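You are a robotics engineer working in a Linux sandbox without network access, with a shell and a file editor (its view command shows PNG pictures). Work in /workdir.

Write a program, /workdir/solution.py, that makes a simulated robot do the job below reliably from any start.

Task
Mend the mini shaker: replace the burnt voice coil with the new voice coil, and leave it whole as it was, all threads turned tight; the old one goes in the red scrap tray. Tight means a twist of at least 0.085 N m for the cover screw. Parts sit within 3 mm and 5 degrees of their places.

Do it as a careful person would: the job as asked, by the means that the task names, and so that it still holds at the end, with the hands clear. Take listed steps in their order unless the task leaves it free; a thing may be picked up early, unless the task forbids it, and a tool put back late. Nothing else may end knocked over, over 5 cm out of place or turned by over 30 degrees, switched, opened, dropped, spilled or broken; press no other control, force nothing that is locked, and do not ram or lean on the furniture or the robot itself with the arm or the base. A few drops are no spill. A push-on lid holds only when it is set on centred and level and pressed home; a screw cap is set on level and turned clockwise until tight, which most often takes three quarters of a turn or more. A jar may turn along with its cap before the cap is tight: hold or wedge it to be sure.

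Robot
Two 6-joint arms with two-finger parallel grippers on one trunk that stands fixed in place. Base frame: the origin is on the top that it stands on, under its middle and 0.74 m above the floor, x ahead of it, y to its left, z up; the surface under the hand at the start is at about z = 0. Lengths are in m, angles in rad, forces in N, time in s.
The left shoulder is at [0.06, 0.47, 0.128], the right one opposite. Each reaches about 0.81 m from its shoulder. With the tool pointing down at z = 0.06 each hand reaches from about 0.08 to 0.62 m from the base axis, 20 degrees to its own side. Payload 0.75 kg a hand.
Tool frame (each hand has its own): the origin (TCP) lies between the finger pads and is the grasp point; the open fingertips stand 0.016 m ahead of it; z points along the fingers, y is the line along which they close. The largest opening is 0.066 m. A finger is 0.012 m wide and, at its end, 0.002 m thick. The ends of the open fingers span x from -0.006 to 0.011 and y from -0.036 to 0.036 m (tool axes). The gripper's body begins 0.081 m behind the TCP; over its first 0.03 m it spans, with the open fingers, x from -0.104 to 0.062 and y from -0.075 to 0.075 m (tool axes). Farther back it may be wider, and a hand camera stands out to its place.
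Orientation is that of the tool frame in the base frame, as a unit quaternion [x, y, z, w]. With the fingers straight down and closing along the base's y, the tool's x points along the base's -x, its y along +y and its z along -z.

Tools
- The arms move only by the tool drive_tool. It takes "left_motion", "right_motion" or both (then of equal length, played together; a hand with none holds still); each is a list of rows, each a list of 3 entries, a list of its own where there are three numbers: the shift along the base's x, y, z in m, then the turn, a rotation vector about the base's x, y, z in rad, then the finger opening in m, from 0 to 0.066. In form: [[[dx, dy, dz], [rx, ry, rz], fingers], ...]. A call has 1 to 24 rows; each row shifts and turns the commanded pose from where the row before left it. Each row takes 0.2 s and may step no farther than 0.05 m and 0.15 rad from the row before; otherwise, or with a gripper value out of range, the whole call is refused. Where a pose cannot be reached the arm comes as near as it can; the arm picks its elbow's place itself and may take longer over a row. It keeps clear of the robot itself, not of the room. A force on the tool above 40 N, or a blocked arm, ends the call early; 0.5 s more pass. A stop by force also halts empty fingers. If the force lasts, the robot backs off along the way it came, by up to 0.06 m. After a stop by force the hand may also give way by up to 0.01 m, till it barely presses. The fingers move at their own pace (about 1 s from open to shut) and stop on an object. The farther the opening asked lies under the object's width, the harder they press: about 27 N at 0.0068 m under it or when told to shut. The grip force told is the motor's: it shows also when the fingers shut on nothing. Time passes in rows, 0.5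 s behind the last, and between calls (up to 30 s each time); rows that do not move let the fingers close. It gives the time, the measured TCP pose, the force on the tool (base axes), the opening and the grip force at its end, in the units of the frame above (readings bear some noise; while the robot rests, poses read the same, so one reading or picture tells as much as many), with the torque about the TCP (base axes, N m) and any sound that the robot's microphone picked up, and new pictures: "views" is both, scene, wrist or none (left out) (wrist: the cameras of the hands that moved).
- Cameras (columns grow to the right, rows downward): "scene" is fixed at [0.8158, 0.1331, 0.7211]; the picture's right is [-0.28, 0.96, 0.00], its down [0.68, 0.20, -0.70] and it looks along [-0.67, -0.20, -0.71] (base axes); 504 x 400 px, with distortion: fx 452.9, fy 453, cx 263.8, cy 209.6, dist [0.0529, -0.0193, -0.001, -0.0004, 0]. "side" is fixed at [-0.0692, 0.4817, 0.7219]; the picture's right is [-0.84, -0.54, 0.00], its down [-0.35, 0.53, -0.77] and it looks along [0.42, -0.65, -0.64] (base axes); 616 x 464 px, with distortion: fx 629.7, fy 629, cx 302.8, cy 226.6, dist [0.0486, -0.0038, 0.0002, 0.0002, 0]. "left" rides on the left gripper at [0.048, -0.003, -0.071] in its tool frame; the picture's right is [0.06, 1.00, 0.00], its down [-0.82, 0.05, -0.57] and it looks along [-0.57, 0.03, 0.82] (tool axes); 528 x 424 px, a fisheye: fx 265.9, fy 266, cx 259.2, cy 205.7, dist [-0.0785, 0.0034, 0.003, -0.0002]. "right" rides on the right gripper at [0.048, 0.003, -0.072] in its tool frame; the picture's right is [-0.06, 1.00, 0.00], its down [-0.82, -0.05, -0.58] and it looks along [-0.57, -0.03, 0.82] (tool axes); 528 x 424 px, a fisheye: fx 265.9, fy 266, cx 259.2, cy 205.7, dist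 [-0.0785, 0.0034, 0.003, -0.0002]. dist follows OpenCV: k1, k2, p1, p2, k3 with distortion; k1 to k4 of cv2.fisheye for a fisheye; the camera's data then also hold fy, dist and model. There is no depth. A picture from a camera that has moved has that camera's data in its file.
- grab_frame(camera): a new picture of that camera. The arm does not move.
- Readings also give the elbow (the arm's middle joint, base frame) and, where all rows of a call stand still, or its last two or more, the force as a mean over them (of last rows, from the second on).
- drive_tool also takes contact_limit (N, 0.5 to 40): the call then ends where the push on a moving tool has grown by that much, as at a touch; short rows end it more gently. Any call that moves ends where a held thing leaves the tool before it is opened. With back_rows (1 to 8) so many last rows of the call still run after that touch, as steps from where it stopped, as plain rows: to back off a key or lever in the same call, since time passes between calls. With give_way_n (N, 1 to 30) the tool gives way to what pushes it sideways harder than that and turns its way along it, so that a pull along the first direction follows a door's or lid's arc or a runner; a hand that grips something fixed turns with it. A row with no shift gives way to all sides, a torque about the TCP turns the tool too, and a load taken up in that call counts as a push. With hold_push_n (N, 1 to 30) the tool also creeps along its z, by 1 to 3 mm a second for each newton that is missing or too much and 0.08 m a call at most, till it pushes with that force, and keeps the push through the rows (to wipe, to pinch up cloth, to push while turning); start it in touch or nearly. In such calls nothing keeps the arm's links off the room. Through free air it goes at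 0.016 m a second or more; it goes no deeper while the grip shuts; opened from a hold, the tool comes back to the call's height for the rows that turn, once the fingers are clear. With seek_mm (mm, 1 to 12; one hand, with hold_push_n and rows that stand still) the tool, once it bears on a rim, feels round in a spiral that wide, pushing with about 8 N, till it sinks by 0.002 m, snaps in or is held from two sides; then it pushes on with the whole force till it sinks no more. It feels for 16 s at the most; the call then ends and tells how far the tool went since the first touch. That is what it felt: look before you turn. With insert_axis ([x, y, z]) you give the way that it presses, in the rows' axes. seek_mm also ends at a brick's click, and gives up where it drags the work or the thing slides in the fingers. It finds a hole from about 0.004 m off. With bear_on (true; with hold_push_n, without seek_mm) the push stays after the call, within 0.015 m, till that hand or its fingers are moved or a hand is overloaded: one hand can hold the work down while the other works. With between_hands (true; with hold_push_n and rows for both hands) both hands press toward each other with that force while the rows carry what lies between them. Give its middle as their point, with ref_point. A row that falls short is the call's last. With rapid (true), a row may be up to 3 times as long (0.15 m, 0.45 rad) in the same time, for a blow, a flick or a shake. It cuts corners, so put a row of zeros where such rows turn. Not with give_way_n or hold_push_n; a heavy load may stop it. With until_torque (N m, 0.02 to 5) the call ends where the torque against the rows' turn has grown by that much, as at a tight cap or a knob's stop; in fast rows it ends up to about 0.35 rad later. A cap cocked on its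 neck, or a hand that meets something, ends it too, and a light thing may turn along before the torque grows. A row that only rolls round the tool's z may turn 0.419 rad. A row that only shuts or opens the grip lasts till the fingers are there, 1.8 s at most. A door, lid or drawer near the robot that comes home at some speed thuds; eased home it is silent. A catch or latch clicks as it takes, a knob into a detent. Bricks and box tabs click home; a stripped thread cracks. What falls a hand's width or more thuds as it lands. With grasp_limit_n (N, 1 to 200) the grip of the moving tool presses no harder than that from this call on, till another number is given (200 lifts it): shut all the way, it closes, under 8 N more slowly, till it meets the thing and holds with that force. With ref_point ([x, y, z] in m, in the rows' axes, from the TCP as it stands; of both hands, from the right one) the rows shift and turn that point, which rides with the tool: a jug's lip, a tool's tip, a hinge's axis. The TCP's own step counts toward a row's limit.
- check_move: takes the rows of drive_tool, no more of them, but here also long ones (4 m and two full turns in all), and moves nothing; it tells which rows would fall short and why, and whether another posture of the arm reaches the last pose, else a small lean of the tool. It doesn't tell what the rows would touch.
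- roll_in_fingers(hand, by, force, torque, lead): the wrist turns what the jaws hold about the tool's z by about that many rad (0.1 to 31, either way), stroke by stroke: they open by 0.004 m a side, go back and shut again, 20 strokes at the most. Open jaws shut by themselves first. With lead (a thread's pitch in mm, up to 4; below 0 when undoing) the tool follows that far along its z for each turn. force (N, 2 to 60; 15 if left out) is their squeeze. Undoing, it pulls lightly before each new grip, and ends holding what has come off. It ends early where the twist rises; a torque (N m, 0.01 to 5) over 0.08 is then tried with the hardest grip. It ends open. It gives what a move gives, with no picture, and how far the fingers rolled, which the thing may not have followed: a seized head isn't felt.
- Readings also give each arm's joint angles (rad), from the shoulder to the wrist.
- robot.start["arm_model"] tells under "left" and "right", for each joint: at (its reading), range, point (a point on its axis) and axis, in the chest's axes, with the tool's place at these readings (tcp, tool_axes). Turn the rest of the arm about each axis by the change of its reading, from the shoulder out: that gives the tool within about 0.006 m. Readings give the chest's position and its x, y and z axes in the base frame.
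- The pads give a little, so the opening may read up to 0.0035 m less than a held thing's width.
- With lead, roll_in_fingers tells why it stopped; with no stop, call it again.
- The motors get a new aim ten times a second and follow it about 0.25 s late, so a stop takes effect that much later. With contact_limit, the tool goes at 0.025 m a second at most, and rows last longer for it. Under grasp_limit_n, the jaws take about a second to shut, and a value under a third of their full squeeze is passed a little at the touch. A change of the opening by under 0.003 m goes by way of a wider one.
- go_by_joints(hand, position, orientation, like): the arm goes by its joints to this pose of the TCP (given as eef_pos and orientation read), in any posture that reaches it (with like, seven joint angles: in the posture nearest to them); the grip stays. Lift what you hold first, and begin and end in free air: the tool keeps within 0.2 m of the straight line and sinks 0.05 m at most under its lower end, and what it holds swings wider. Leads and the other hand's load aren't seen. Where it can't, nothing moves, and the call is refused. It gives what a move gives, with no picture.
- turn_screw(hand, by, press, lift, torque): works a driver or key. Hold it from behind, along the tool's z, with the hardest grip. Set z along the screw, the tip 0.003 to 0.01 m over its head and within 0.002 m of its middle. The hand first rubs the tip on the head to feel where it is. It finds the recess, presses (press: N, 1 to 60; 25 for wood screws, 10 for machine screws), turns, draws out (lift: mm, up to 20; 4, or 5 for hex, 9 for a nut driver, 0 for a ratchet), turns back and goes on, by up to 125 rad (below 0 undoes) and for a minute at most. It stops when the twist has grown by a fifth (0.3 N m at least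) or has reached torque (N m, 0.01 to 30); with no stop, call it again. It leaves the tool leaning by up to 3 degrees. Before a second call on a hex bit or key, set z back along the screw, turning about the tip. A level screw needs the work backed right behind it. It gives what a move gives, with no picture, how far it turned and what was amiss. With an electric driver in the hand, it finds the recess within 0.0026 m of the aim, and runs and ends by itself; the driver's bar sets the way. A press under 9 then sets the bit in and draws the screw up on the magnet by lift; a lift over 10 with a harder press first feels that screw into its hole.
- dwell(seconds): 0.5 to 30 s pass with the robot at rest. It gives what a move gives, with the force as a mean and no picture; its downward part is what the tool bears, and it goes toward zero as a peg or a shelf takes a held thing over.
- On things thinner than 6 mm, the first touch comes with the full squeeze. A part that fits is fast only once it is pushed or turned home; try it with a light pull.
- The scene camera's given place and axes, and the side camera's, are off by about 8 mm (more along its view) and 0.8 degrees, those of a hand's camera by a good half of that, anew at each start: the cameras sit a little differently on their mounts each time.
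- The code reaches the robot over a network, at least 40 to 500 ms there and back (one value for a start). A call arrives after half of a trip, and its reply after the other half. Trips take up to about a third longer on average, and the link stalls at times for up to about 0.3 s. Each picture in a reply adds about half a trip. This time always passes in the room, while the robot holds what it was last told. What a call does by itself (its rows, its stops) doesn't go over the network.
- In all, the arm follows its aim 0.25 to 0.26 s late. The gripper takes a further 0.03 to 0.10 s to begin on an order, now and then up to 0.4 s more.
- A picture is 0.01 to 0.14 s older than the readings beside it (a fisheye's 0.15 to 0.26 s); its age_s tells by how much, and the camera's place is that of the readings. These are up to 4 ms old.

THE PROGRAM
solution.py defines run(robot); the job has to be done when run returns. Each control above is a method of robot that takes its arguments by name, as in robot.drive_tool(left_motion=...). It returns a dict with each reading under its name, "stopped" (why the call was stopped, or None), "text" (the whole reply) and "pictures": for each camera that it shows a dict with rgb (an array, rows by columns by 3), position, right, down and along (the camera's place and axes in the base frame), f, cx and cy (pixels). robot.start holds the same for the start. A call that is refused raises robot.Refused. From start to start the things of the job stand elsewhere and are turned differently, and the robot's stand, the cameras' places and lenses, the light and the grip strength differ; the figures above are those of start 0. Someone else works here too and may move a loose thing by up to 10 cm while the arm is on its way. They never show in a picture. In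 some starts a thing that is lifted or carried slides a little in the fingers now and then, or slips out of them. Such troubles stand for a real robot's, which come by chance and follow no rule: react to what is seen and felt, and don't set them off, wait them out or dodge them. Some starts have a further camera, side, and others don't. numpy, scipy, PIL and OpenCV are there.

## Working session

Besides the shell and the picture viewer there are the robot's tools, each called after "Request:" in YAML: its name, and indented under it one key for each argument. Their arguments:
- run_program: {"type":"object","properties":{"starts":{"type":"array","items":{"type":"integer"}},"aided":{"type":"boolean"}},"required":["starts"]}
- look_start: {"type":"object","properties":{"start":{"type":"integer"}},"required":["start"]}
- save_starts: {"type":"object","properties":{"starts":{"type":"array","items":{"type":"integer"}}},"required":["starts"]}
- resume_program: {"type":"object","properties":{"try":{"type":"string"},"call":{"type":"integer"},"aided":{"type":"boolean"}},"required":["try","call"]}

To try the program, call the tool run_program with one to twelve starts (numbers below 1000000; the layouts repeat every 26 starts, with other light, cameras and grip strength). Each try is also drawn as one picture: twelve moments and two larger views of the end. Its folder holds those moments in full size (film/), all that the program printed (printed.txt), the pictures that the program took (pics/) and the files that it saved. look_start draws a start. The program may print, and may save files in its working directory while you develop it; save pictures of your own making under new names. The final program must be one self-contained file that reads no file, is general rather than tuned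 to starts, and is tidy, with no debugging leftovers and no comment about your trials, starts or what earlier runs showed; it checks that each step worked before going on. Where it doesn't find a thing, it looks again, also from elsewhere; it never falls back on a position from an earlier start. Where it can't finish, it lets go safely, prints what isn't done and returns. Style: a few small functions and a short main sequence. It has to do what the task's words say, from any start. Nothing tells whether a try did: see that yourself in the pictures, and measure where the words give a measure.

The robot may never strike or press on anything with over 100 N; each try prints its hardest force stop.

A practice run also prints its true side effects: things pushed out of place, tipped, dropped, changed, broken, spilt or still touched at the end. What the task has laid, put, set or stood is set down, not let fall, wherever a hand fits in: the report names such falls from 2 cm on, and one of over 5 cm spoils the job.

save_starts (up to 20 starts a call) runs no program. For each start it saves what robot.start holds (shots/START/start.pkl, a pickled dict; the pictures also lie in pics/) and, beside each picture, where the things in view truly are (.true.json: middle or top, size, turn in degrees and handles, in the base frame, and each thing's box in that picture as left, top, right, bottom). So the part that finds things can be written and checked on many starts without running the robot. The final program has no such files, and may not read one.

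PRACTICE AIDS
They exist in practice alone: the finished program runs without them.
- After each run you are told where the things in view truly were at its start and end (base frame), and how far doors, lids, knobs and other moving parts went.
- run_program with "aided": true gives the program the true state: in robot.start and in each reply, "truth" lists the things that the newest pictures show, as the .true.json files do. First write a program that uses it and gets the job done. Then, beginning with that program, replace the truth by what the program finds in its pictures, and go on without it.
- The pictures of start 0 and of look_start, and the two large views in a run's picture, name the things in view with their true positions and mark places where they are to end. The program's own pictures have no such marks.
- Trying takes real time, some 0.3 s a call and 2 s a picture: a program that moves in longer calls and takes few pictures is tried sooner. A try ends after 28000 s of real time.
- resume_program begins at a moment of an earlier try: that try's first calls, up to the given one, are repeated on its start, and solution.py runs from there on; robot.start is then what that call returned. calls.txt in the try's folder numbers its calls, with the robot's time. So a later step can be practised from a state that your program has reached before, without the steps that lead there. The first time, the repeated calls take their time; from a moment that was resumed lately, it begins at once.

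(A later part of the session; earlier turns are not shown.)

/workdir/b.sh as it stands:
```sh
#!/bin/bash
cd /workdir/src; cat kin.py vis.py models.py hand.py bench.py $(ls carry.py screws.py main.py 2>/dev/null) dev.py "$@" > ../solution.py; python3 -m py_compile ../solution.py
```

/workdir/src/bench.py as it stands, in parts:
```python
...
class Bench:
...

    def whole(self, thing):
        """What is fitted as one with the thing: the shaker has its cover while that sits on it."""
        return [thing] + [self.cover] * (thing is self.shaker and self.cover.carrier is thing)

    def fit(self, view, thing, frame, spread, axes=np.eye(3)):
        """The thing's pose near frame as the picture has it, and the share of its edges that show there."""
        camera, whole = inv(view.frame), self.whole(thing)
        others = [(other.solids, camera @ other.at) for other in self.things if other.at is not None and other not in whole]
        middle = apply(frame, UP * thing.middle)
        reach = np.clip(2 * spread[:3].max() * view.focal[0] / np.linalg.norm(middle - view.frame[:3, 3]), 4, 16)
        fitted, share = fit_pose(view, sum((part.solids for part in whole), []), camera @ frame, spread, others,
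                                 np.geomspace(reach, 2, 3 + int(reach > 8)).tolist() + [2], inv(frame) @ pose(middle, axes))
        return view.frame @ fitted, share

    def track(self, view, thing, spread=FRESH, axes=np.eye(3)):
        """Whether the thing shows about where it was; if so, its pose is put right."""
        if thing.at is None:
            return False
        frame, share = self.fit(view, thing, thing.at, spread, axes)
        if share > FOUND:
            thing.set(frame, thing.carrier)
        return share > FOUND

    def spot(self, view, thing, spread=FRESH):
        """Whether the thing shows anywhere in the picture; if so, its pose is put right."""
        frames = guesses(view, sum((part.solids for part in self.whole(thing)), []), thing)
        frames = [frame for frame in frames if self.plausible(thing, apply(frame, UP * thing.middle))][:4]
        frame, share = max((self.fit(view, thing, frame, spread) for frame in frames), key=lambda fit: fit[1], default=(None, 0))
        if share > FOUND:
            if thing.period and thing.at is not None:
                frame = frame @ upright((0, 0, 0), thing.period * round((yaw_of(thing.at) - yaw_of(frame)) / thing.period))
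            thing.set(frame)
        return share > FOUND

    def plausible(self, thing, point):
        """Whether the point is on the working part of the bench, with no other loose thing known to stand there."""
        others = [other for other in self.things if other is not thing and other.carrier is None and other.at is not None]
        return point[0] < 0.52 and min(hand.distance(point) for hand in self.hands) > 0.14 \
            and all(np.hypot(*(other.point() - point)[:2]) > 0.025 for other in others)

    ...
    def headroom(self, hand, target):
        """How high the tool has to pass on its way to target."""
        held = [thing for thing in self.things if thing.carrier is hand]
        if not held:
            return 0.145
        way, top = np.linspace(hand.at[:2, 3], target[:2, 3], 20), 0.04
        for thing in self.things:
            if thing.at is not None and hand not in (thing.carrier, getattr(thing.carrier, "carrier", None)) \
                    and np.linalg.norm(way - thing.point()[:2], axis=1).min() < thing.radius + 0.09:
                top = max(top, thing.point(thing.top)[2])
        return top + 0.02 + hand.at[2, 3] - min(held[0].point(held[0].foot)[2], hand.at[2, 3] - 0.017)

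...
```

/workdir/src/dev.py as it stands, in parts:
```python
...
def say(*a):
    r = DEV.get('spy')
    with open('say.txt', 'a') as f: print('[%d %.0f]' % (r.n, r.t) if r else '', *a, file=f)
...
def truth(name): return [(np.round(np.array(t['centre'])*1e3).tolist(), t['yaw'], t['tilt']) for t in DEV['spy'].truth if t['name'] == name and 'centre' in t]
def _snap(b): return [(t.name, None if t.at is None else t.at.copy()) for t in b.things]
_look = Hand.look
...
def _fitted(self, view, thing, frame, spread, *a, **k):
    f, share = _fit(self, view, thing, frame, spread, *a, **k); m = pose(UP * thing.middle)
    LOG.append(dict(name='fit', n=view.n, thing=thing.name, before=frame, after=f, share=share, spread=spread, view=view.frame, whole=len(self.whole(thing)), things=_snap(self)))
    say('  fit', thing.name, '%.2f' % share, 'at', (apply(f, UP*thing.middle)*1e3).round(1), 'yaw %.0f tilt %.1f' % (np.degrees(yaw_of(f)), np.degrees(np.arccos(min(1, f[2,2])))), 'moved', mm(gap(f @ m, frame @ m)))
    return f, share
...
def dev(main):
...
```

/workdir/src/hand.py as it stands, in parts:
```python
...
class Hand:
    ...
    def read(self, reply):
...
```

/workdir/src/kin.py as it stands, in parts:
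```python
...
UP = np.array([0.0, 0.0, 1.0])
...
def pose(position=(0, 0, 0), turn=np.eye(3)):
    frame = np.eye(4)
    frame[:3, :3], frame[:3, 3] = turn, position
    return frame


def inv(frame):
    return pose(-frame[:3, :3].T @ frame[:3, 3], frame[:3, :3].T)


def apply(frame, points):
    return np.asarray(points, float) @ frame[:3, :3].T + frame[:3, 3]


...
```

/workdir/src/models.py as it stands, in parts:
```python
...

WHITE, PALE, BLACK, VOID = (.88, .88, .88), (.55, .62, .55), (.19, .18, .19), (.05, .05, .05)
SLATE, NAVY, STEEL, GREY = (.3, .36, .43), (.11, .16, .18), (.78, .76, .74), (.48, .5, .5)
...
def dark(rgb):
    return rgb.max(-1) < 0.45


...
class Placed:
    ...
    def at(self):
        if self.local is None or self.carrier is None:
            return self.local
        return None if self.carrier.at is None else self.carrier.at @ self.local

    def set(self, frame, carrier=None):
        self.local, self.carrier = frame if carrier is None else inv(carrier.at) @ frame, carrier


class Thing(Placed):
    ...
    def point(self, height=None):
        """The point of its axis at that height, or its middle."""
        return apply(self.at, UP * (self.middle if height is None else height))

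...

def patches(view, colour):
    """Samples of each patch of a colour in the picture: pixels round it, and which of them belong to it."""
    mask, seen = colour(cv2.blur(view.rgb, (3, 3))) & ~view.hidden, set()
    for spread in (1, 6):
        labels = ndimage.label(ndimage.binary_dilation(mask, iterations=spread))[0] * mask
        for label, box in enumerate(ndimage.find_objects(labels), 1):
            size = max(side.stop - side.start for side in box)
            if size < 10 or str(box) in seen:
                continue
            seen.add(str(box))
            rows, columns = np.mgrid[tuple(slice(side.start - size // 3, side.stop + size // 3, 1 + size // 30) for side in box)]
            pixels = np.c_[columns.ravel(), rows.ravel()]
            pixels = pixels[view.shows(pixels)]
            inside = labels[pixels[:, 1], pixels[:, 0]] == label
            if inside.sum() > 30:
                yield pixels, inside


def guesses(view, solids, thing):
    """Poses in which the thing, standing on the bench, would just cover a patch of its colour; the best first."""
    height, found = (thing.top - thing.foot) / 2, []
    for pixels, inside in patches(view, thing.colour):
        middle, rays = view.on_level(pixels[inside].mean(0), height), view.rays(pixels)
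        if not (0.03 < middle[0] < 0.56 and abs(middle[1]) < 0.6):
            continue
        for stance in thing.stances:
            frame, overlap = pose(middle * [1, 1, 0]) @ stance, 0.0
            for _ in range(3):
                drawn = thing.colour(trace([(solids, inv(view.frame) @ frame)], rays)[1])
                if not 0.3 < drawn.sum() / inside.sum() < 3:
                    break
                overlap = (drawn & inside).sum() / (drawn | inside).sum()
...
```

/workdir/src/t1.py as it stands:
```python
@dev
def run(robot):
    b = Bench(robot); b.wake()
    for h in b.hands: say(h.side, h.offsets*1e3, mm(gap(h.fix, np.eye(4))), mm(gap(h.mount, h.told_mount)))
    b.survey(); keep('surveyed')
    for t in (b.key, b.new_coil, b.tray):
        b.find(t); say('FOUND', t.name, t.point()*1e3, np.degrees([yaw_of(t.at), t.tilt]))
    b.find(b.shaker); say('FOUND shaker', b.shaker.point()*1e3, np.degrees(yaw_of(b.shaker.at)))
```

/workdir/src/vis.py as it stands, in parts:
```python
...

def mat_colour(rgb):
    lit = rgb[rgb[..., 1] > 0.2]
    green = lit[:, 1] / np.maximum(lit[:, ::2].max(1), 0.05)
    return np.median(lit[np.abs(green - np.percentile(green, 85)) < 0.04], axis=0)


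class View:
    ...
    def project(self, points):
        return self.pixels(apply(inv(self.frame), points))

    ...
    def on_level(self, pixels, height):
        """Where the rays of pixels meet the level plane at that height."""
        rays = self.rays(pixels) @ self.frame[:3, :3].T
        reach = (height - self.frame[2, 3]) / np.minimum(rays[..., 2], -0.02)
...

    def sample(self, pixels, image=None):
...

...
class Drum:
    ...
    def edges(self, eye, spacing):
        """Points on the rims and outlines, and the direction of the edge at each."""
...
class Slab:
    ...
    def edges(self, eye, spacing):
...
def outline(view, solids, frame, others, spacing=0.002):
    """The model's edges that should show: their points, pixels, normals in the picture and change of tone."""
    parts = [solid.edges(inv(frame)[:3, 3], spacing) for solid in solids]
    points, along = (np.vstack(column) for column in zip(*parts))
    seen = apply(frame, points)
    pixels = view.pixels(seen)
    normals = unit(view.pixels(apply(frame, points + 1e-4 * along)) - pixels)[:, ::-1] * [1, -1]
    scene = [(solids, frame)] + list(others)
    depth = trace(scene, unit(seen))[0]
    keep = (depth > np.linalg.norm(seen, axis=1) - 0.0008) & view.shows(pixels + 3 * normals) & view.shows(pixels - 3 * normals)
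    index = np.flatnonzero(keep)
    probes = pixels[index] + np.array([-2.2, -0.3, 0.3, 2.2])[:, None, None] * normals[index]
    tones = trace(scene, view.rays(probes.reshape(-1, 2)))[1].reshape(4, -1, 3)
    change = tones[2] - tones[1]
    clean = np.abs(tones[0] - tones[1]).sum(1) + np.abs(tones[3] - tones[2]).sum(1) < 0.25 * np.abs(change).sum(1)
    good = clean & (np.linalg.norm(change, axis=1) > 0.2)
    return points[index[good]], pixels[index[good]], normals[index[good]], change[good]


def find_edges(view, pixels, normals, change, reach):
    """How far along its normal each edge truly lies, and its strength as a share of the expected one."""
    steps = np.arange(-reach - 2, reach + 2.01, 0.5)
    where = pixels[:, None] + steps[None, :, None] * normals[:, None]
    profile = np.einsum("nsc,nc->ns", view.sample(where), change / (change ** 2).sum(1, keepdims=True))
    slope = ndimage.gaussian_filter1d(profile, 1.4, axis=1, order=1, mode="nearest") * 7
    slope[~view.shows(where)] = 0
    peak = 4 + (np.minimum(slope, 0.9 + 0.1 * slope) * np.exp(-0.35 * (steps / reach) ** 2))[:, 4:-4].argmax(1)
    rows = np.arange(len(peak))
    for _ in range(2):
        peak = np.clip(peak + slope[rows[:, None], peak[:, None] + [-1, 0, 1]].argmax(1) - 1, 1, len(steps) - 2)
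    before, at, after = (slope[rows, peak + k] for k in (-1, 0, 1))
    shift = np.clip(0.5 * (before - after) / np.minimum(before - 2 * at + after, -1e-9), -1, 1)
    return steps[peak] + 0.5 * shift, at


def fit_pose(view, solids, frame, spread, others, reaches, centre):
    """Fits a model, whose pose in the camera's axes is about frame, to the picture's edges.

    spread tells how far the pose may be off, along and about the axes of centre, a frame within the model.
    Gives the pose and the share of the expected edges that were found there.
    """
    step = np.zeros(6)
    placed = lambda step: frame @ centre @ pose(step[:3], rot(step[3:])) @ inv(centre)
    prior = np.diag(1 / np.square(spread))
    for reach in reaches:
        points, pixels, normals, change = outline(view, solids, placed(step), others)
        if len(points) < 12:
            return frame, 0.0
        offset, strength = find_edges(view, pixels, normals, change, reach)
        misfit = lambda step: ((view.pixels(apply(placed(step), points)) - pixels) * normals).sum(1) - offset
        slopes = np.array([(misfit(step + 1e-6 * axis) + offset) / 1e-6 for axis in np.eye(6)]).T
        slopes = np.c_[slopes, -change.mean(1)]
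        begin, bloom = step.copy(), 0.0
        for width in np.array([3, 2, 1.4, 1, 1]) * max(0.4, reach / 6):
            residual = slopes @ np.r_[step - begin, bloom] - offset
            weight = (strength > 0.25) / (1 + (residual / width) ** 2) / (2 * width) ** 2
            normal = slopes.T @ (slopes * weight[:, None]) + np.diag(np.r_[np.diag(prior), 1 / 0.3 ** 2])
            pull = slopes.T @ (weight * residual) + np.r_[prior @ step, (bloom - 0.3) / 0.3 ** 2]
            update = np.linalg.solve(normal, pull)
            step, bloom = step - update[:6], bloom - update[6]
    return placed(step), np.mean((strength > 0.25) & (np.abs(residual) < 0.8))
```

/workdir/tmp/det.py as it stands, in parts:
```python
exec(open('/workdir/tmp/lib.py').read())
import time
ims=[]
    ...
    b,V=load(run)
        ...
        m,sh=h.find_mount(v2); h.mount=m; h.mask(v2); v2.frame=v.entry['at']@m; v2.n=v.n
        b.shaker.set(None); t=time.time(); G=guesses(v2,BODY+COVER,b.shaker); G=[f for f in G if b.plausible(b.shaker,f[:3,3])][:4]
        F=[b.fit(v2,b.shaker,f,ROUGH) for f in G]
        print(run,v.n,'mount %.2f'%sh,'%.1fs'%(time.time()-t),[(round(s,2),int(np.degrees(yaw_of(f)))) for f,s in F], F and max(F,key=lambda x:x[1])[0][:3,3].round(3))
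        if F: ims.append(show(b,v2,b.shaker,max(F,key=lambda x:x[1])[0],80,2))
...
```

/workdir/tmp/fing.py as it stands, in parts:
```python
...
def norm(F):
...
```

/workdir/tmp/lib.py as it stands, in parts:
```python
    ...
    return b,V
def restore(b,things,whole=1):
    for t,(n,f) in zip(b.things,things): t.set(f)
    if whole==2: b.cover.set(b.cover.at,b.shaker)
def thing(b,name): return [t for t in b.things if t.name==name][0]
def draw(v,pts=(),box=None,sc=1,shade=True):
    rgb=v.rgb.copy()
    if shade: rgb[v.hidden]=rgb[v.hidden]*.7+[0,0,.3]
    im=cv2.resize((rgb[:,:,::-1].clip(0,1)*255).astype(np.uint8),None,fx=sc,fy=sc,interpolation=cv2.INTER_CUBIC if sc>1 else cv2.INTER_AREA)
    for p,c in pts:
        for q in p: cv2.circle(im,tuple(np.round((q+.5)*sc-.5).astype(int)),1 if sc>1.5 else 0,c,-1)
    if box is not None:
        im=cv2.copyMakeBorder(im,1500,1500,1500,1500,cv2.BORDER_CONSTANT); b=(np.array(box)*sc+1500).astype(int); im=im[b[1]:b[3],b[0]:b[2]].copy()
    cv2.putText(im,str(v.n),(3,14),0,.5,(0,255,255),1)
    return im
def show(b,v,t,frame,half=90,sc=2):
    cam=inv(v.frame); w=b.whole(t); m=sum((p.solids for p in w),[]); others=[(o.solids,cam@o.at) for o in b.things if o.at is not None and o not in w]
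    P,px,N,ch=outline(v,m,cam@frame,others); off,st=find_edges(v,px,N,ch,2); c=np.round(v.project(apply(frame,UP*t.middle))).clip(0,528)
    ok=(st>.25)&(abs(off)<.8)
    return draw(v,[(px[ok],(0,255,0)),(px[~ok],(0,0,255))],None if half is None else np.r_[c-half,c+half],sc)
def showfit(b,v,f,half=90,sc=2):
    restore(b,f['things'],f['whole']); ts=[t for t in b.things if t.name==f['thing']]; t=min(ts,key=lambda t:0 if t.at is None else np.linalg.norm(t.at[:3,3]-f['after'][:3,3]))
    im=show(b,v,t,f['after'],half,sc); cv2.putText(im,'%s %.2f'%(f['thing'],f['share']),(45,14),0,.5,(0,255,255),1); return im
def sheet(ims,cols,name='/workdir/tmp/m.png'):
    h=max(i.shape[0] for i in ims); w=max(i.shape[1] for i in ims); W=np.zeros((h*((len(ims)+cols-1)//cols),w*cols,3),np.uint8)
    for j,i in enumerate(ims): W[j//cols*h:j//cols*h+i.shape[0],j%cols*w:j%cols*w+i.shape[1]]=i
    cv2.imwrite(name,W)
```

View /workdir/tmp/m.png

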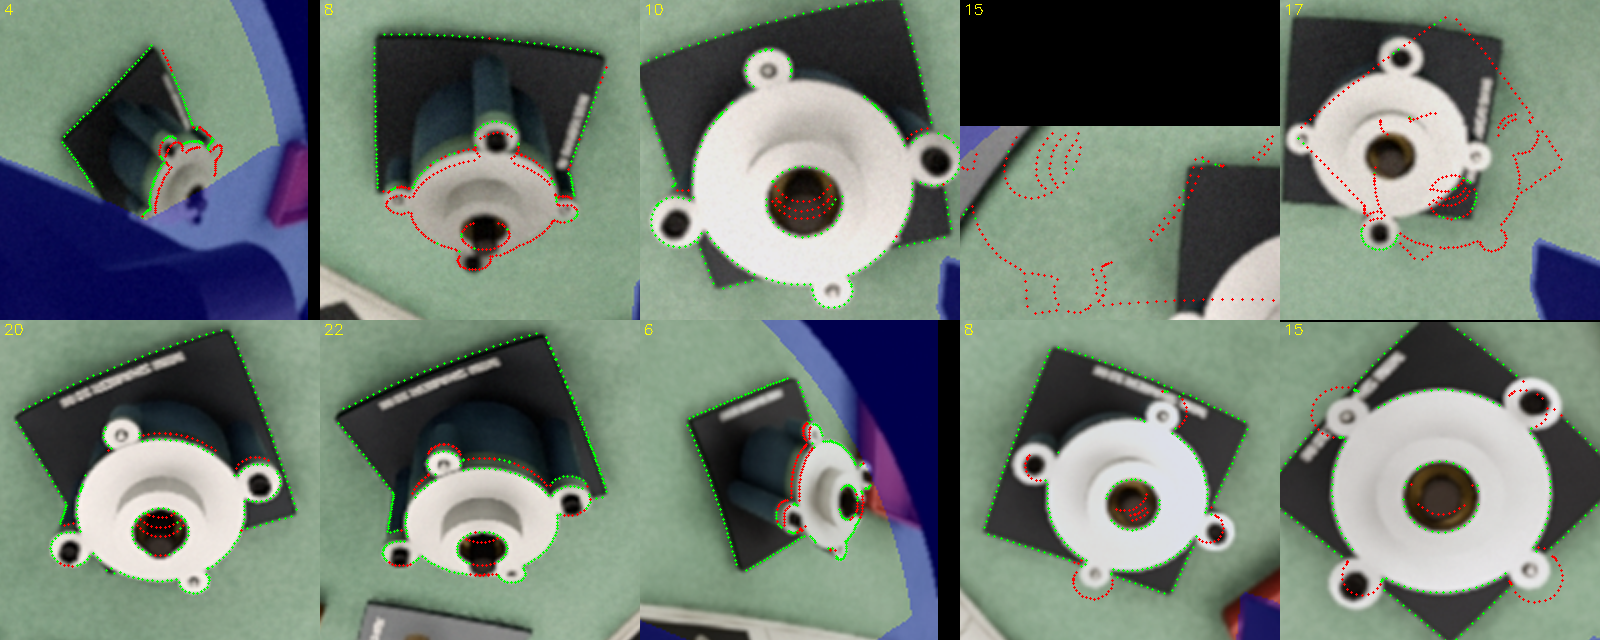

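```bash
cd /workdir && python3 - <<'E'
s=open('/workdir/src/models.py').read()
a=s.index('def patches(')
s=s[:a]+'''def patches(view, colour):
    """The convex outlines of the picture's patches of a colour, singly and in close groups."""
    mask, hulls = colour(cv2.blur(view.rgb, (3, 3))) & ~view.hidden, {}
    for spread in (1, 7):
        labels = ndimage.label(ndimage.binary_dilation(mask, iterations=spread))[0] * mask
        for label, pixels in ndimage.value_indices(labels, ignore_value=0).items():
            hull = cv2.convexHull(np.float32(pixels[::-1]).T.copy())
            if cv2.contourArea(hull) > 60:
                hulls[hull.tobytes()] = hull
    return hulls.values()


def guesses(view, thing):
    """Poses in which the thing, standing on the bench, would just cover a patch of its colour; the best first."""
    skin = np.vstack([solid.edges(UP, 0.006)[0] for solid in thing.solids if thing.colour(np.array(solid.tones[0]))])
    found = []

    def middle(hull):
        moments = cv2.moments(hull)
        return view.on_level(np.array([moments["m10"], moments["m01"]]) / max(moments["m00"], 1), skin[:, 2].mean() - thing.foot)

    for patch in patches(view, thing.colour):
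        for stance in thing.stances:
            frame = pose(middle(patch) * [1, 1, 0]) @ stance
            for _ in range(3):
                drawn = cv2.convexHull(np.float32(view.project(apply(frame, skin))))
                frame = pose(middle(patch) - middle(drawn)) @ frame
            common = cv2.intersectConvexConvex(patch, drawn)[0]
            found.append((common / (cv2.contourArea(patch) + cv2.contourArea(drawn) - common), frame))
    return [frame for overlap, frame in sorted(found, key=lambda entry: -entry[0]) if overlap > 0.55]
'''
open('/workdir/src/models.py','w').write(s)

s=open('/workdir/src/vis.py').read()
s=s.replace('''

def mat_colour''','''CONTRAST = np.array([[0.4, 0.4, 0.4], [-1.2, 2.4, -1.2], [0.8, 0.0, -0.8]])  # brightness, greenness, warmth


def mat_colour''',1)
s=s.replace('''    change = tones[2] - tones[1]
    clean = np.abs(tones[0] - tones[1]).sum(1) + np.abs(tones[3] - tones[2]).sum(1) < 0.25 * np.abs(change).sum(1)
    good = clean & (np.linalg.norm(change, axis=1) > 0.2)
    return points[index[good]], pixels[index[good]], normals[index[good]], change[good]
''','''    near, across, far = np.linalg.norm(np.diff(tones, axis=0) @ CONTRAST.T, axis=2)
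    good = (near + far < 0.25 * across) & (across > 0.2)
    return points[index[good]], pixels[index[good]], normals[index[good]], (tones[2] - tones[1])[good]
''')
s=s.replace('''    profile = np.einsum("nsc,nc->ns", view.sample(where), change / (change ** 2).sum(1, keepdims=True))
''','''    change = change @ CONTRAST.T
    profile = np.einsum("nsc,nc->ns", view.sample(where) @ CONTRAST.T, change / (change ** 2).sum(1, keepdims=True))
''')
s=s.replace("def fit_pose(view, solids, frame, spread, others, reaches, centre):","def fit_pose(view, solids, frame, spread, centre, riders, others):")
s=s.replace('''    Gives the pose and the share''','''    The riders move with it and the others stand still; both may hide parts of it. Gives the pose and the share''')
s=s.replace('''    for reach in reaches:
        points, pixels, normals, change = outline(view, solids, placed(step), others)
''','''    widest = np.clip(2 * max(spread[:3]) * view.focal[0] / np.linalg.norm((frame @ centre)[:3, 3]), 4, 16)
    for reach in np.r_[np.geomspace(widest, 2, 3 + int(widest > 8)), 2]:
        scene = others + [(shape, placed(step) @ local) for shape, local in riders]
        points, pixels, normals, change = outline(view, solids, placed(step), scene)
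''')
open('/workdir/src/vis.py','w').write(s)

s=open('/workdir/src/bench.py').read()
a=s.index('    def whole('); b=s.index('    def track(')
s=s[:a]+'''    def fit(self, view, thing, frame, spread, axes=np.eye(3)):
        """The thing's pose near frame as the picture has it, and the share of its edges that show there."""
        camera, solids, riders, others = inv(view.frame), thing.solids, [], []
        for other in self.things:
            if other is self.cover and other.carrier is thing:
                solids = solids + other.solids
            elif other.on(thing) is not None:
                riders += [(other.solids, other.on(thing))] * (other is not thing)
            elif other.at is not None:
                others.append((other.solids, camera @ other.at))
        centre = inv(frame) @ pose(apply(frame, UP * thing.middle), axes)
        fitted, share = fit_pose(view, solids, camera @ frame, spread, centre, riders, others)
        return view.frame @ fitted, share

'''+s[b:]
s=s.replace('''        frames = guesses(view, sum((part.solids for part in self.whole(thing)), []), thing)
        frames = [frame for frame in frames if self.plausible(thing, apply(frame, UP * thing.middle))][:4]
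''','''        frames = [frame for frame in guesses(view, thing) if self.plausible(thing, apply(frame, UP * thing.middle))][:6]
''')
s=s.replace("hand not in (thing.carrier, getattr(thing.carrier, \"carrier\", None))","thing.on(hand) is None")
s=s.replace("        return point[0] < 0.52 and min","        return 0.03 < point[0] < 0.52 and abs(point[1]) < 0.6 and min")
open('/workdir/src/bench.py','w').write(s)
s=open('/workdir/src/models.py').read()
s=s.replace('''    def set(self, frame''','''    def on(self, carrier):
        """Its frame within that of the carrier, if it rides on that; else None."""
        if self is carrier:
            return np.eye(4)
        if self.carrier is carrier:
            return self.local
        below = self.carrier.on(carrier) if isinstance(self.carrier, Placed) else None
        return None if below is None else below @ self.local

    def set(self, frame''')
open('/workdir/src/models.py','w').write(s)
s=open('/workdir/src/dev.py').read()
s=s.replace("whole=len(self.whole(thing)), ","")
s=s.replace("def _snap(b): return [(t.name, None if t.at is None else t.at.copy()) for t in b.things]","def _snap(b): return [(t.at if isinstance(t.carrier, Hand) else t.local, b.things.index(t.carrier) if isinstance(t.carrier, Thing) else None) for t in b.things]")
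s=s.replace("thing=thing.name,","thing=self.things.index(thing), axes=a,")
open('/workdir/src/dev.py','w').write(s)
s=open('/workdir/tmp/lib.py').read()
a=s.index('def restore('); b=s.index('def draw(')
s=s[:a]+'''def restore(b,things):
    for t,(f,c) in zip(b.things,things): t.local=f; t.carrier=None if c is None else b.things[c]
'''+s[b:]
a=s.index('def show('); b=s.index('    P,px,N,ch=outline')
s=s[:a]+'''def show(b,v,t,frame,half=90,sc=2):
    t.set(frame,t.carrier); cam=inv(v.frame); w=[t]+[b.cover]*(b.cover.carrier is t); m=sum((p.solids for p in w),[]); others=[(o.solids,cam@o.at) for o in b.things if o.at is not None and o not in w]
'''+s[b:]
a=s.index('def showfit('); b=s.index('def sheet(')
s=s[:a]+'''def showfit(b,v,f,half=90,sc=2):
    restore(b,f['things']); t=b.things[f['thing']]
    im=show(b,v,t,f['after'],half,sc); cv2.putText(im,'%s %.2f'%(t.name,f['share']),(45,14),0,.5,(0,255,255),1); return im
'''+s[b:]
open('/workdir/tmp/lib.py','w').write(s)
E
sed -i 's/guesses(v2,BODY+COVER,b.shaker)/guesses(v2,b.shaker)/; s/\[:4\]$/[:6]/; s/\[(round(s,2),int(np.degrees(yaw_of(f)))) for f,s in F\]/" ".join("%.2f@%d"%(s,np.degrees(yaw_of(f))) for f,s in F)/' tmp/det.py; python3 -c "import scipy,cv2,numpy;print(scipy.__version__,cv2.__version__,numpy.__version__)"; python3 tmp/det.py 024_start2 024_start8
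```

```text
1.16.1 4.12.0 2.3.5
024_start2 4 mount 0.93 1.1s 0.71@46 0.71@46 0.42@130 0.42@130 0.67@46 0.45@129 [ 0.3 -0.1 -0. ]
024_start2 6 mount 0.88 1.3s 0.75@136 0.98@46 0.75@136 0.98@46 0.75@136 0.98@46 [ 0.31 -0.1   0.  ]
024_start2 8 mount 0.76 1.3s 0.74@46 0.55@136 0.55@136 0.74@46 0.55@136 0.74@46 [ 0.31 -0.1  -0.  ]
024_start2 10 mount 0.99 1.1s 0.96@46 0.69@136 0.96@46 0.96@46 0.69@136 0.69@136 [ 0.3  -0.1   0.01]
024_start2 13 mount 0.94 1.2s 0.96@46 0.73@136 0.96@46 0.96@46 0.73@136 0.73@136 [ 0.31 -0.1   0.  ]
024_start2 15 mount 0.90 1.2s 0.93@45 0.30@136 0.07@66 0.68@135 0.93@45 0.68@135 [ 0.31 -0.1  -0.  ]
024_start2 17 mount 0.87 1.4s 0.74@135 0.97@45 0.74@135 0.97@45 0.74@135 0.97@45 [ 0.31 -0.1   0.  ]
024_start2 20 mount 0.90 1.3s 0.85@48 0.62@139 0.85@48 0.62@139 0.85@48 0.85@48 [ 0.3  -0.08 -0.01]
024_start2 22 mount 0.74 1.3s 0.81@49 0.47@139 0.81@49 0.48@139 0.81@49 0.81@49 [ 0.3  -0.08 -0.01]
024_start8 4 mount 0.87 1.1s 0.12@166 0.18@87 0.18@85 0.24@6 0.11@153 0.07@97 [ 0.29 -0.06  0.02]
024_start8 6 mount 0.90 1.2s 0.55@28 0.80@118 0.80@118 0.80@118 0.55@28 0.55@28 [ 0.36 -0.09 -0.01]
024_start8 8 mount 0.77 1.3s 0.97@118 0.77@28 0.97@118 0.77@28 0.97@118 0.77@28 [ 0.34 -0.08 -0.  ]
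024_start8 10 mount 0.71 1.2s 0.10@110 0.08@105 0.54@119 0.12@18 0.10@17 0.26@27 [ 0.34 -0.08  0.01]
024_start8 12 mount 0.98 0.9s 0.10@178 0.06@58 0.11@89 0.08@149 0.07@58 0.10@-1 [0.28 0.05 0.  ]
024_start8 15 mount 0.93 0.9s 0.97@118 0.71@28 0.97@118 0.97@118 0.71@28 0.71@28 [ 0.34 -0.08 -0.  ]
024_start8 17 mount 0.83 0.9s 0.13@107 0.08@95 0.16@117 0.05@5 0.17@20 0.20@27 [0.28 0.03 0.  ]
024_start8 19 mount 0.85 1.1s 0.96@118 0.77@28 0.96@118 0.77@28 0.96@118 0.77@28 [ 0.34 -0.08 -0.  ]
024_start8 21 mount 0.69 1.1s 0.10@111 0.10@105 0.53@119 0.12@17 0.12@16 0.40@30 [ 0.34 -0.08  0.01]
```

View /workdir/tmp/m.png

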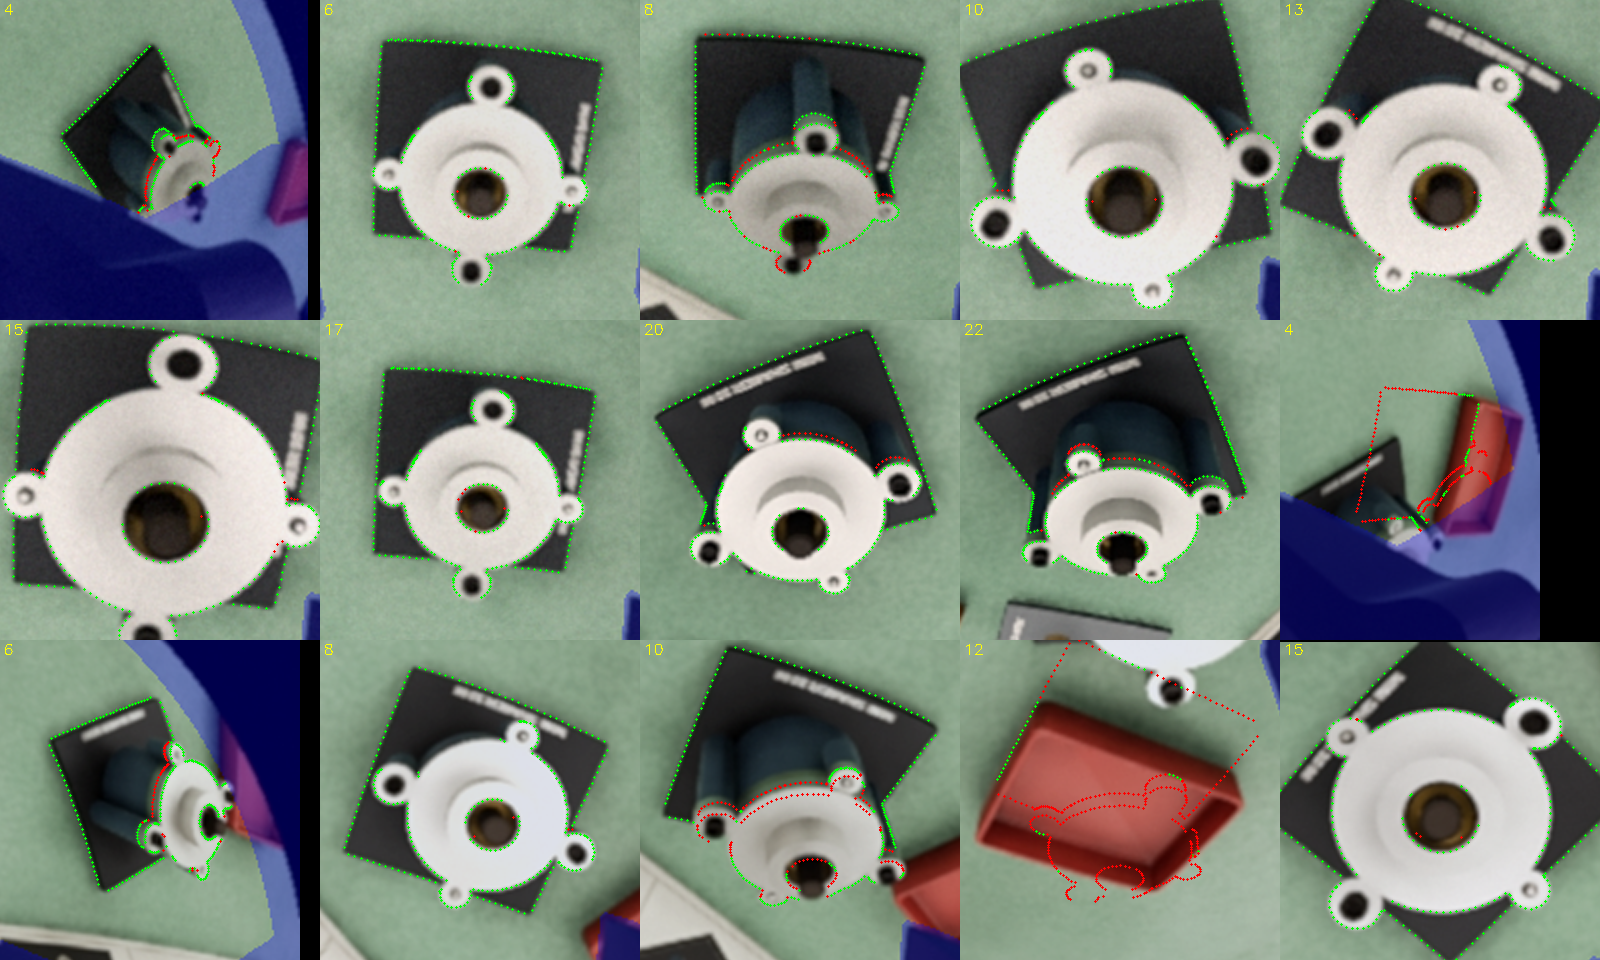

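```bash
cd /workdir && sed -i 's/    return rgb.max(-1) < 0.45/    return (rgb.max(-1) < 0.45) \& (rgb[..., 0] < rgb[..., 1] + 0.1)/; s/(.88, .88, .88), (.55, .62, .55)/(.85, .85, .85), (.45, .5, .45)/' src/models.py && ./b.sh t1.py && cat > tmp/best.py <<'E'
import sys,re,glob
# best fit per (call, thing), other lines as they are
for run in sys.argv[1:]:
  for f in sorted(glob.glob(f'/workdir/runs/{run}/say.txt')):
    print('==',f.split('/')[-2]); best={}; out=[]
    for l in open(f):
        m=re.match(r'\[(\d+) \d+\]\s+fit (.*?) (\d\.\d\d) at',l)
        if not m: out.append(l); continue
        k=m.group(1,2)
        if k in best:
            if float(m.group(3))>best[k][1]: out[best[k][0]]=l; best[k][1]=float(m.group(3))
        else: best[k]=[len(out),float(m.group(3))]; out.append(l)
    print(re.sub(r' +',' ',''.join(out)).replace('[ ','['),end='')
E
```

```text
(no output)
```

Request:
run_program:
  starts: [2,3,5,8]

```text
start 2: the program ran to its end; ended at 218 s after 102 calls; force stops 0; side effects: none; picture: runs/025_start2/film.png
truly, at the start (base frame, m): mini shaker body middle [0.306, -0.099, 0.038], turned -134.0 degrees; new voice coil middle [0.218, -0.283, 0.012], turned 170.0 degrees; flexure ring middle [0.306, -0.099, 0.072], turned -134.0 degrees; shaker cover middle [0.306, -0.099, 0.079], turned -134.0 degrees; cover screw middle [0.337, -0.067, 0.07], turned -134.0 degrees; cover screw middle [0.276, -0.131, 0.07], turned -134.0 degrees; burnt voice coil middle [0.306, -0.099, 0.074], turned -134.0 degrees; red scrap tray top [0.342, 0.258, 0.004], turned -86.0 degrees; red scrap tray middle [0.342, 0.258, 0.015], turned -86.0 degrees; t-handle hex key middle [0.379, -0.379, 0.059], turned 4.0 degrees;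 spares board middle [0.357, -0.34, 0.02], turned -86.0 degrees; shaker leaflet middle [0.58, -0.046, 0.133], turned -88.0 degrees; blue shop towel middle [0.35, 0.438, 0.016], its own corners [[0.361, 0.476, 0.001], [0.429, 0.432, 0.019], [0.403, 0.453, 0.019], [0.229, 0.484, 0.001]], 29% lying open; red shop towel middle [0.62, 0.306, 0.023], its own corners [[0.692, 0.294, 0.011], [0.677, 0.224, 0.001], [0.648, 0.249, 0.02], [0.576, 0.405, 0.001]], 21% lying open
truly, at the end (base frame, m): mini shaker body middle [0.306, -0.099, 0.038], turned -134.0 degrees; new voice coil middle [0.218, -0.283, 0.012], turned 170.0 degrees; shaker cover middle [0.306, -0.099, 0.079], turned -134.0 degrees; cover screw middle [0.337, -0.067, 0.07], turned -134.0 degrees; cover screw middle [0.276, -0.131, 0.07], turned -134.0 degrees; burnt voice coil middle [0.306, -0.099, 0.074], turned -134.0 degrees; red scrap tray top [0.342, 0.258, 0.004], turned -86.0 degrees; blue shop towel middle [0.35, 0.438, 0.016], its own corners [[0.361, 0.476, 0.001], [0.429, 0.432, 0.019], [0.403, 0.453, 0.019], [0.229, 0.484, 0.001]], 29% lying open; red scrap tray middle [0.342, 0.258, 0.015], turned -86.0 degrees; t-handle hex key middle [0.379, -0.379, 0.059], turned 4.0 degrees; spares board middle [0.357, -0.34, 0.02], turned -86.0 degrees; shaker leaflet middle [0.58, -0.046, 0.133], turned -88.0 degrees
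Traceback (most recent call last):
  File "solution.py", line 966, in run
    try: main(Spy(robot))
         ~~~~^^^^^^^^^^^^
  File "solution.py", line 977, in run
    b.find(t); say('FOUND', t.name, t.point()*1e3, np.degrees([yaw_of(t.at), t.tilt]))
    ~~~~~~^^^
  File "solution.py", line 868, in find
    raise Trouble(f"the {thing.name} can't be found")
<run_path>.Trouble: the scrap tray can't be found

start 3: the program ran to its end; ended at 205 s after 109 calls; force stops 5, the hardest at 54 N; side effects: none; picture: runs/025_start3/film.png
truly, at the start (base frame, m): mini shaker body middle [0.316, -0.108, 0.038], turned -53.0 degrees; new voice coil middle [0.318, -0.187, 0.016], turned 8.0 degrees; flexure ring middle [0.316, -0.108, 0.072], turned -53.0 degrees; shaker cover middle [0.316, -0.108, 0.079], turned -53.0 degrees; cover screw middle [0.289, -0.073, 0.07], turned -53.0 degrees; cover screw middle [0.343, -0.143, 0.07], turned -53.0 degrees; burnt voice coil middle [0.316, -0.108, 0.074], turned -53.0 degrees; red scrap tray top [0.242, 0.074, 0.004], turned -173.0 degrees; red scrap tray middle [0.242, 0.074, 0.015], turned -173.0 degrees; shaker leaflet middle [0.571, -0.011, 0.133], turned -90.0 degrees; t-handle hex key middle [0.318, -0.366, 0.059], turned 5.0 degrees; spares board middle [0.295, -0.328, 0.02], turned -85.0 degrees; red shop towel middle [0.57, 0.356, 0.023], its own corners [[0.642, 0.344, 0.011], [0.627, 0.274, 0.001], [0.598, 0.299, 0.02], [0.526, 0.455, 0.001]], 21% lying open; orange t-shirt middle [0.571, -0.377, 0.03], its own corners (two of the hem, then the upper outer ends) [[0.539, -0.388, 0.009], [0.564, -0.395, 0.001], [0.629, -0.463, 0.001], [0.544, -0.277, 0.002]], the middle of its top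 edge [0.614, -0.36, 0.002], 22% lying open; red plug middle [0.169, -0.522, 0.007], turned 90.0 degrees
truly, at the end (base frame, m): mini shaker body middle [0.316, -0.108, 0.038], turned -53.0 degrees; new voice coil middle [0.317, -0.187, 0.016], turned 7.0 degrees; shaker cover middle [0.316, -0.108, 0.079], turned -53.0 degrees; cover screw middle [0.289, -0.073, 0.07], turned -53.0 degrees; burnt voice coil middle [0.316, -0.108, 0.074], turned -53.0 degrees; red scrap tray top [0.242, 0.074, 0.004], turned -173.0 degrees; t-handle hex key middle [0.318, -0.366, 0.059], turned 5.0 degrees; red scrap tray middle [0.242, 0.074, 0.015], turned -173.0 degrees; spares board middle [0.295, -0.328, 0.02], turned -85.0 degrees; red plug middle [0.169, -0.522, 0.007], turned 90.0 degrees; yellow plug middle [0.169, -0.546, 0.007], turned 90.0 degrees; green plug middle [0.169, -0.57, 0.007], turned 90.0 degrees; blue plug middle [0.169, -0.59, 0.007], turned -90.0 degrees; white plug middle [0.169, -0.618, 0.007], turned 90.0 degrees; red lead middle [0.412, -0.521, 0.003]; yellow lead middle [0.412, -0.544, 0.003]
Traceback (most recent call last):
  File "solution.py", line 966, in run
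    try: main(Spy(robot))
         ~~~~^^^^^^^^^^^^
  File "solution.py", line 977, in run
    b.find(t); say('FOUND', t.name, t.point()*1e3, np.degrees([yaw_of(t.at), t.tilt]))
    ~~~~~~^^^
  File "solution.py", line 868, in find
    raise Trouble(f"the {thing.name} can't be found")
<run_path>.Trouble: the new coil can't be found

start 5: the program ran to its end; ended at 256 s after 140 calls; force stops 0; side effects: none; picture: runs/025_start5/film.png
truly, at the start (base frame, m): mini shaker body middle [0.359, -0.158, 0.038], turned -99.0 degrees; new voice coil middle [0.361, -0.045, 0.031], turned -100.0 degrees; flexure ring middle [0.359, -0.158, 0.072], turned -99.0 degrees; shaker cover middle [0.359, -0.158, 0.079], turned -99.0 degrees; cover screw middle [0.366, -0.114, 0.07], turned -99.0 degrees; cover screw middle [0.352, -0.201, 0.07], turned -99.0 degrees; burnt voice coil middle [0.359, -0.158, 0.074], turned -99.0 degrees; red scrap tray top [0.379, 0.267, 0.004], turned -76.0 degrees; t-handle hex key middle [0.359, -0.428, 0.059], turned -1.0 degrees; spares board middle [0.34, -0.388, 0.02], turned -91.0 degrees; red scrap tray middle [0.379, 0.267, 0.015], turned -76.0 degrees; orange t-shirt middle [0.621, -0.427, 0.03], its own corners (two of the hem, then the upper outer ends) [[0.589, -0.438, 0.009], [0.614, -0.445, 0.001], [0.679, -0.513, 0.001], [0.594, -0.327, 0.002]], the middle of its top edge [0.664, -0.41, 0.002], 22% lying open; shaker leaflet middle [0.595, -0.076, 0.133], turned -88.0 degrees; red lead middle [0.462, -0.571, 0.003]; yellow lead middle [0.462, -0.595, 0.003]; green lead middle [0.462, -0.618, 0.003]
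truly, at the end (base frame, m): mini shaker body middle [0.359, -0.158, 0.038], turned -99.0 degrees; new voice coil middle [0.361, -0.045, 0.031], turned -100.0 degrees; flexure ring middle [0.359, -0.158, 0.072], turned -99.0 degrees; shaker cover middle [0.359, -0.158, 0.079], turned -99.0 degrees; cover screw middle [0.366, -0.114, 0.07], turned -99.0 degrees; cover screw middle [0.352, -0.201, 0.07], turned -99.0 degrees; burnt voice coil middle [0.359, -0.158, 0.074], turned -99.0 degrees; red scrap tray top [0.379, 0.267, 0.004], turned -76.0 degrees; blue shop towel middle [0.35, 0.438, 0.016], its own corners [[0.361, 0.476, 0.001], [0.429, 0.432, 0.019], [0.403, 0.453, 0.019], [0.229, 0.484, 0.001]], 29% lying open; red scrap tray middle [0.379, 0.267, 0.015], turned -76.0 degrees; t-handle hex key middle [0.359, -0.434, 0.059], turned -13.0 degrees; spares board middle [0.343, -0.392, 0.02], turned -93.0 degrees; shaker leaflet middle [0.595, -0.076, 0.133], turned -88.0 degrees
Traceback (most recent call last):
  File "solution.py", line 966, in run
    try: main(Spy(robot))
         ~~~~^^^^^^^^^^^^
  File "solution.py", line 977, in run
    b.find(t); say('FOUND', t.name, t.point()*1e3, np.degrees([yaw_of(t.at), t.tilt]))
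    ~~~~~~^^^
  File "solution.py", line 868, in find
    raise Trouble(f"the {thing.name} can't be found")
<run_path>.Trouble: the scrap tray can't be found

start 8: the program ran to its end; ended at 197 s after 108 calls; force stops 0; side effects: none; picture: runs/025_start8/film.png
truly, at the start (base frame, m): mini shaker body middle [0.33, -0.09, 0.038], turned -58.0 degrees; new voice coil middle [0.356, -0.283, 0.039], turned 172.0 degrees; flexure ring middle [0.33, -0.09, 0.072], turned -58.0 degrees; shaker cover middle [0.33, -0.09, 0.079], turned -58.0 degrees; cover screw middle [0.307, -0.053, 0.07], turned -58.0 degrees; cover screw middle [0.354, -0.127, 0.07], turned -58.0 degrees; burnt voice coil middle [0.33, -0.09, 0.074], turned -58.0 degrees; red scrap tray top [0.258, 0.074, 0.004], turned -177.0 degrees; t-handle hex key middle [0.343, -0.394, 0.059], turned -6.0 degrees; red scrap tray middle [0.258, 0.074, 0.015], turned -177.0 degrees; spares board middle [0.328, -0.352, 0.02], turned -96.0 degrees; shaker leaflet middle [0.548, -0.024, 0.133], turned -92.0 degrees; orange t-shirt middle [0.571, -0.377, 0.03], its own corners (two of the hem, then the upper outer ends) [[0.539, -0.388, 0.009], [0.564, -0.395, 0.001], [0.629, -0.463, 0.001], [0.544, -0.277, 0.002]], the middle of its top edge [0.614, -0.36, 0.002], 22% lying open; red lead middle [0.412, -0.521, 0.003]; yellow lead middle [0.412, -0.544, 0.003]; green lead middle [0.412, -0.568, 0.003]
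truly, at the end (base frame, m): mini shaker body middle [0.33, -0.09, 0.038], turned -58.0 degrees; new voice coil middle [0.356, -0.283, 0.039], turned 172.0 degrees; flexure ring middle [0.33, -0.09, 0.072], turned -58.0 degrees; shaker cover middle [0.33, -0.09, 0.079], turned -58.0 degrees; cover screw middle [0.307, -0.053, 0.07], turned -58.0 degrees; cover screw middle [0.354, -0.127, 0.07], turned -58.0 degrees; burnt voice coil middle [0.33, -0.09, 0.074], turned -58.0 degrees; red scrap tray top [0.258, 0.074, 0.004], turned -177.0 degrees; red scrap tray middle [0.258, 0.074, 0.015], turned -177.0 degrees; t-handle hex key middle [0.343, -0.394, 0.059], turned -6.0 degrees; red plug middle [0.169, -0.522, 0.007], turned 90.0 degrees; spares board middle [0.328, -0.352, 0.02], turned -96.0 degrees; yellow plug middle [0.169, -0.546, 0.007], turned 90.0 degrees; shaker leaflet middle [0.548, -0.024, 0.133], turned -92.0 degrees; green plug middle [0.169, -0.57, 0.007], turned 90.0 degrees; blue plug middle [0.169, -0.59, 0.007], turned -90.0 degrees
Traceback (most recent call last):
  File "solution.py", line 966, in run
    try: main(Spy(robot))
         ~~~~^^^^^^^^^^^^
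  File "solution.py", line 977, in run
    b.find(t); say('FOUND', t.name, t.point()*1e3, np.degrees([yaw_of(t.at), t.tilt]))
    ~~~~~~^^^
  File "solution.py", line 868, in find
    raise Trouble(f"the {thing.name} can't be found")
<run_path>.Trouble: the scrap tray can't be found
```

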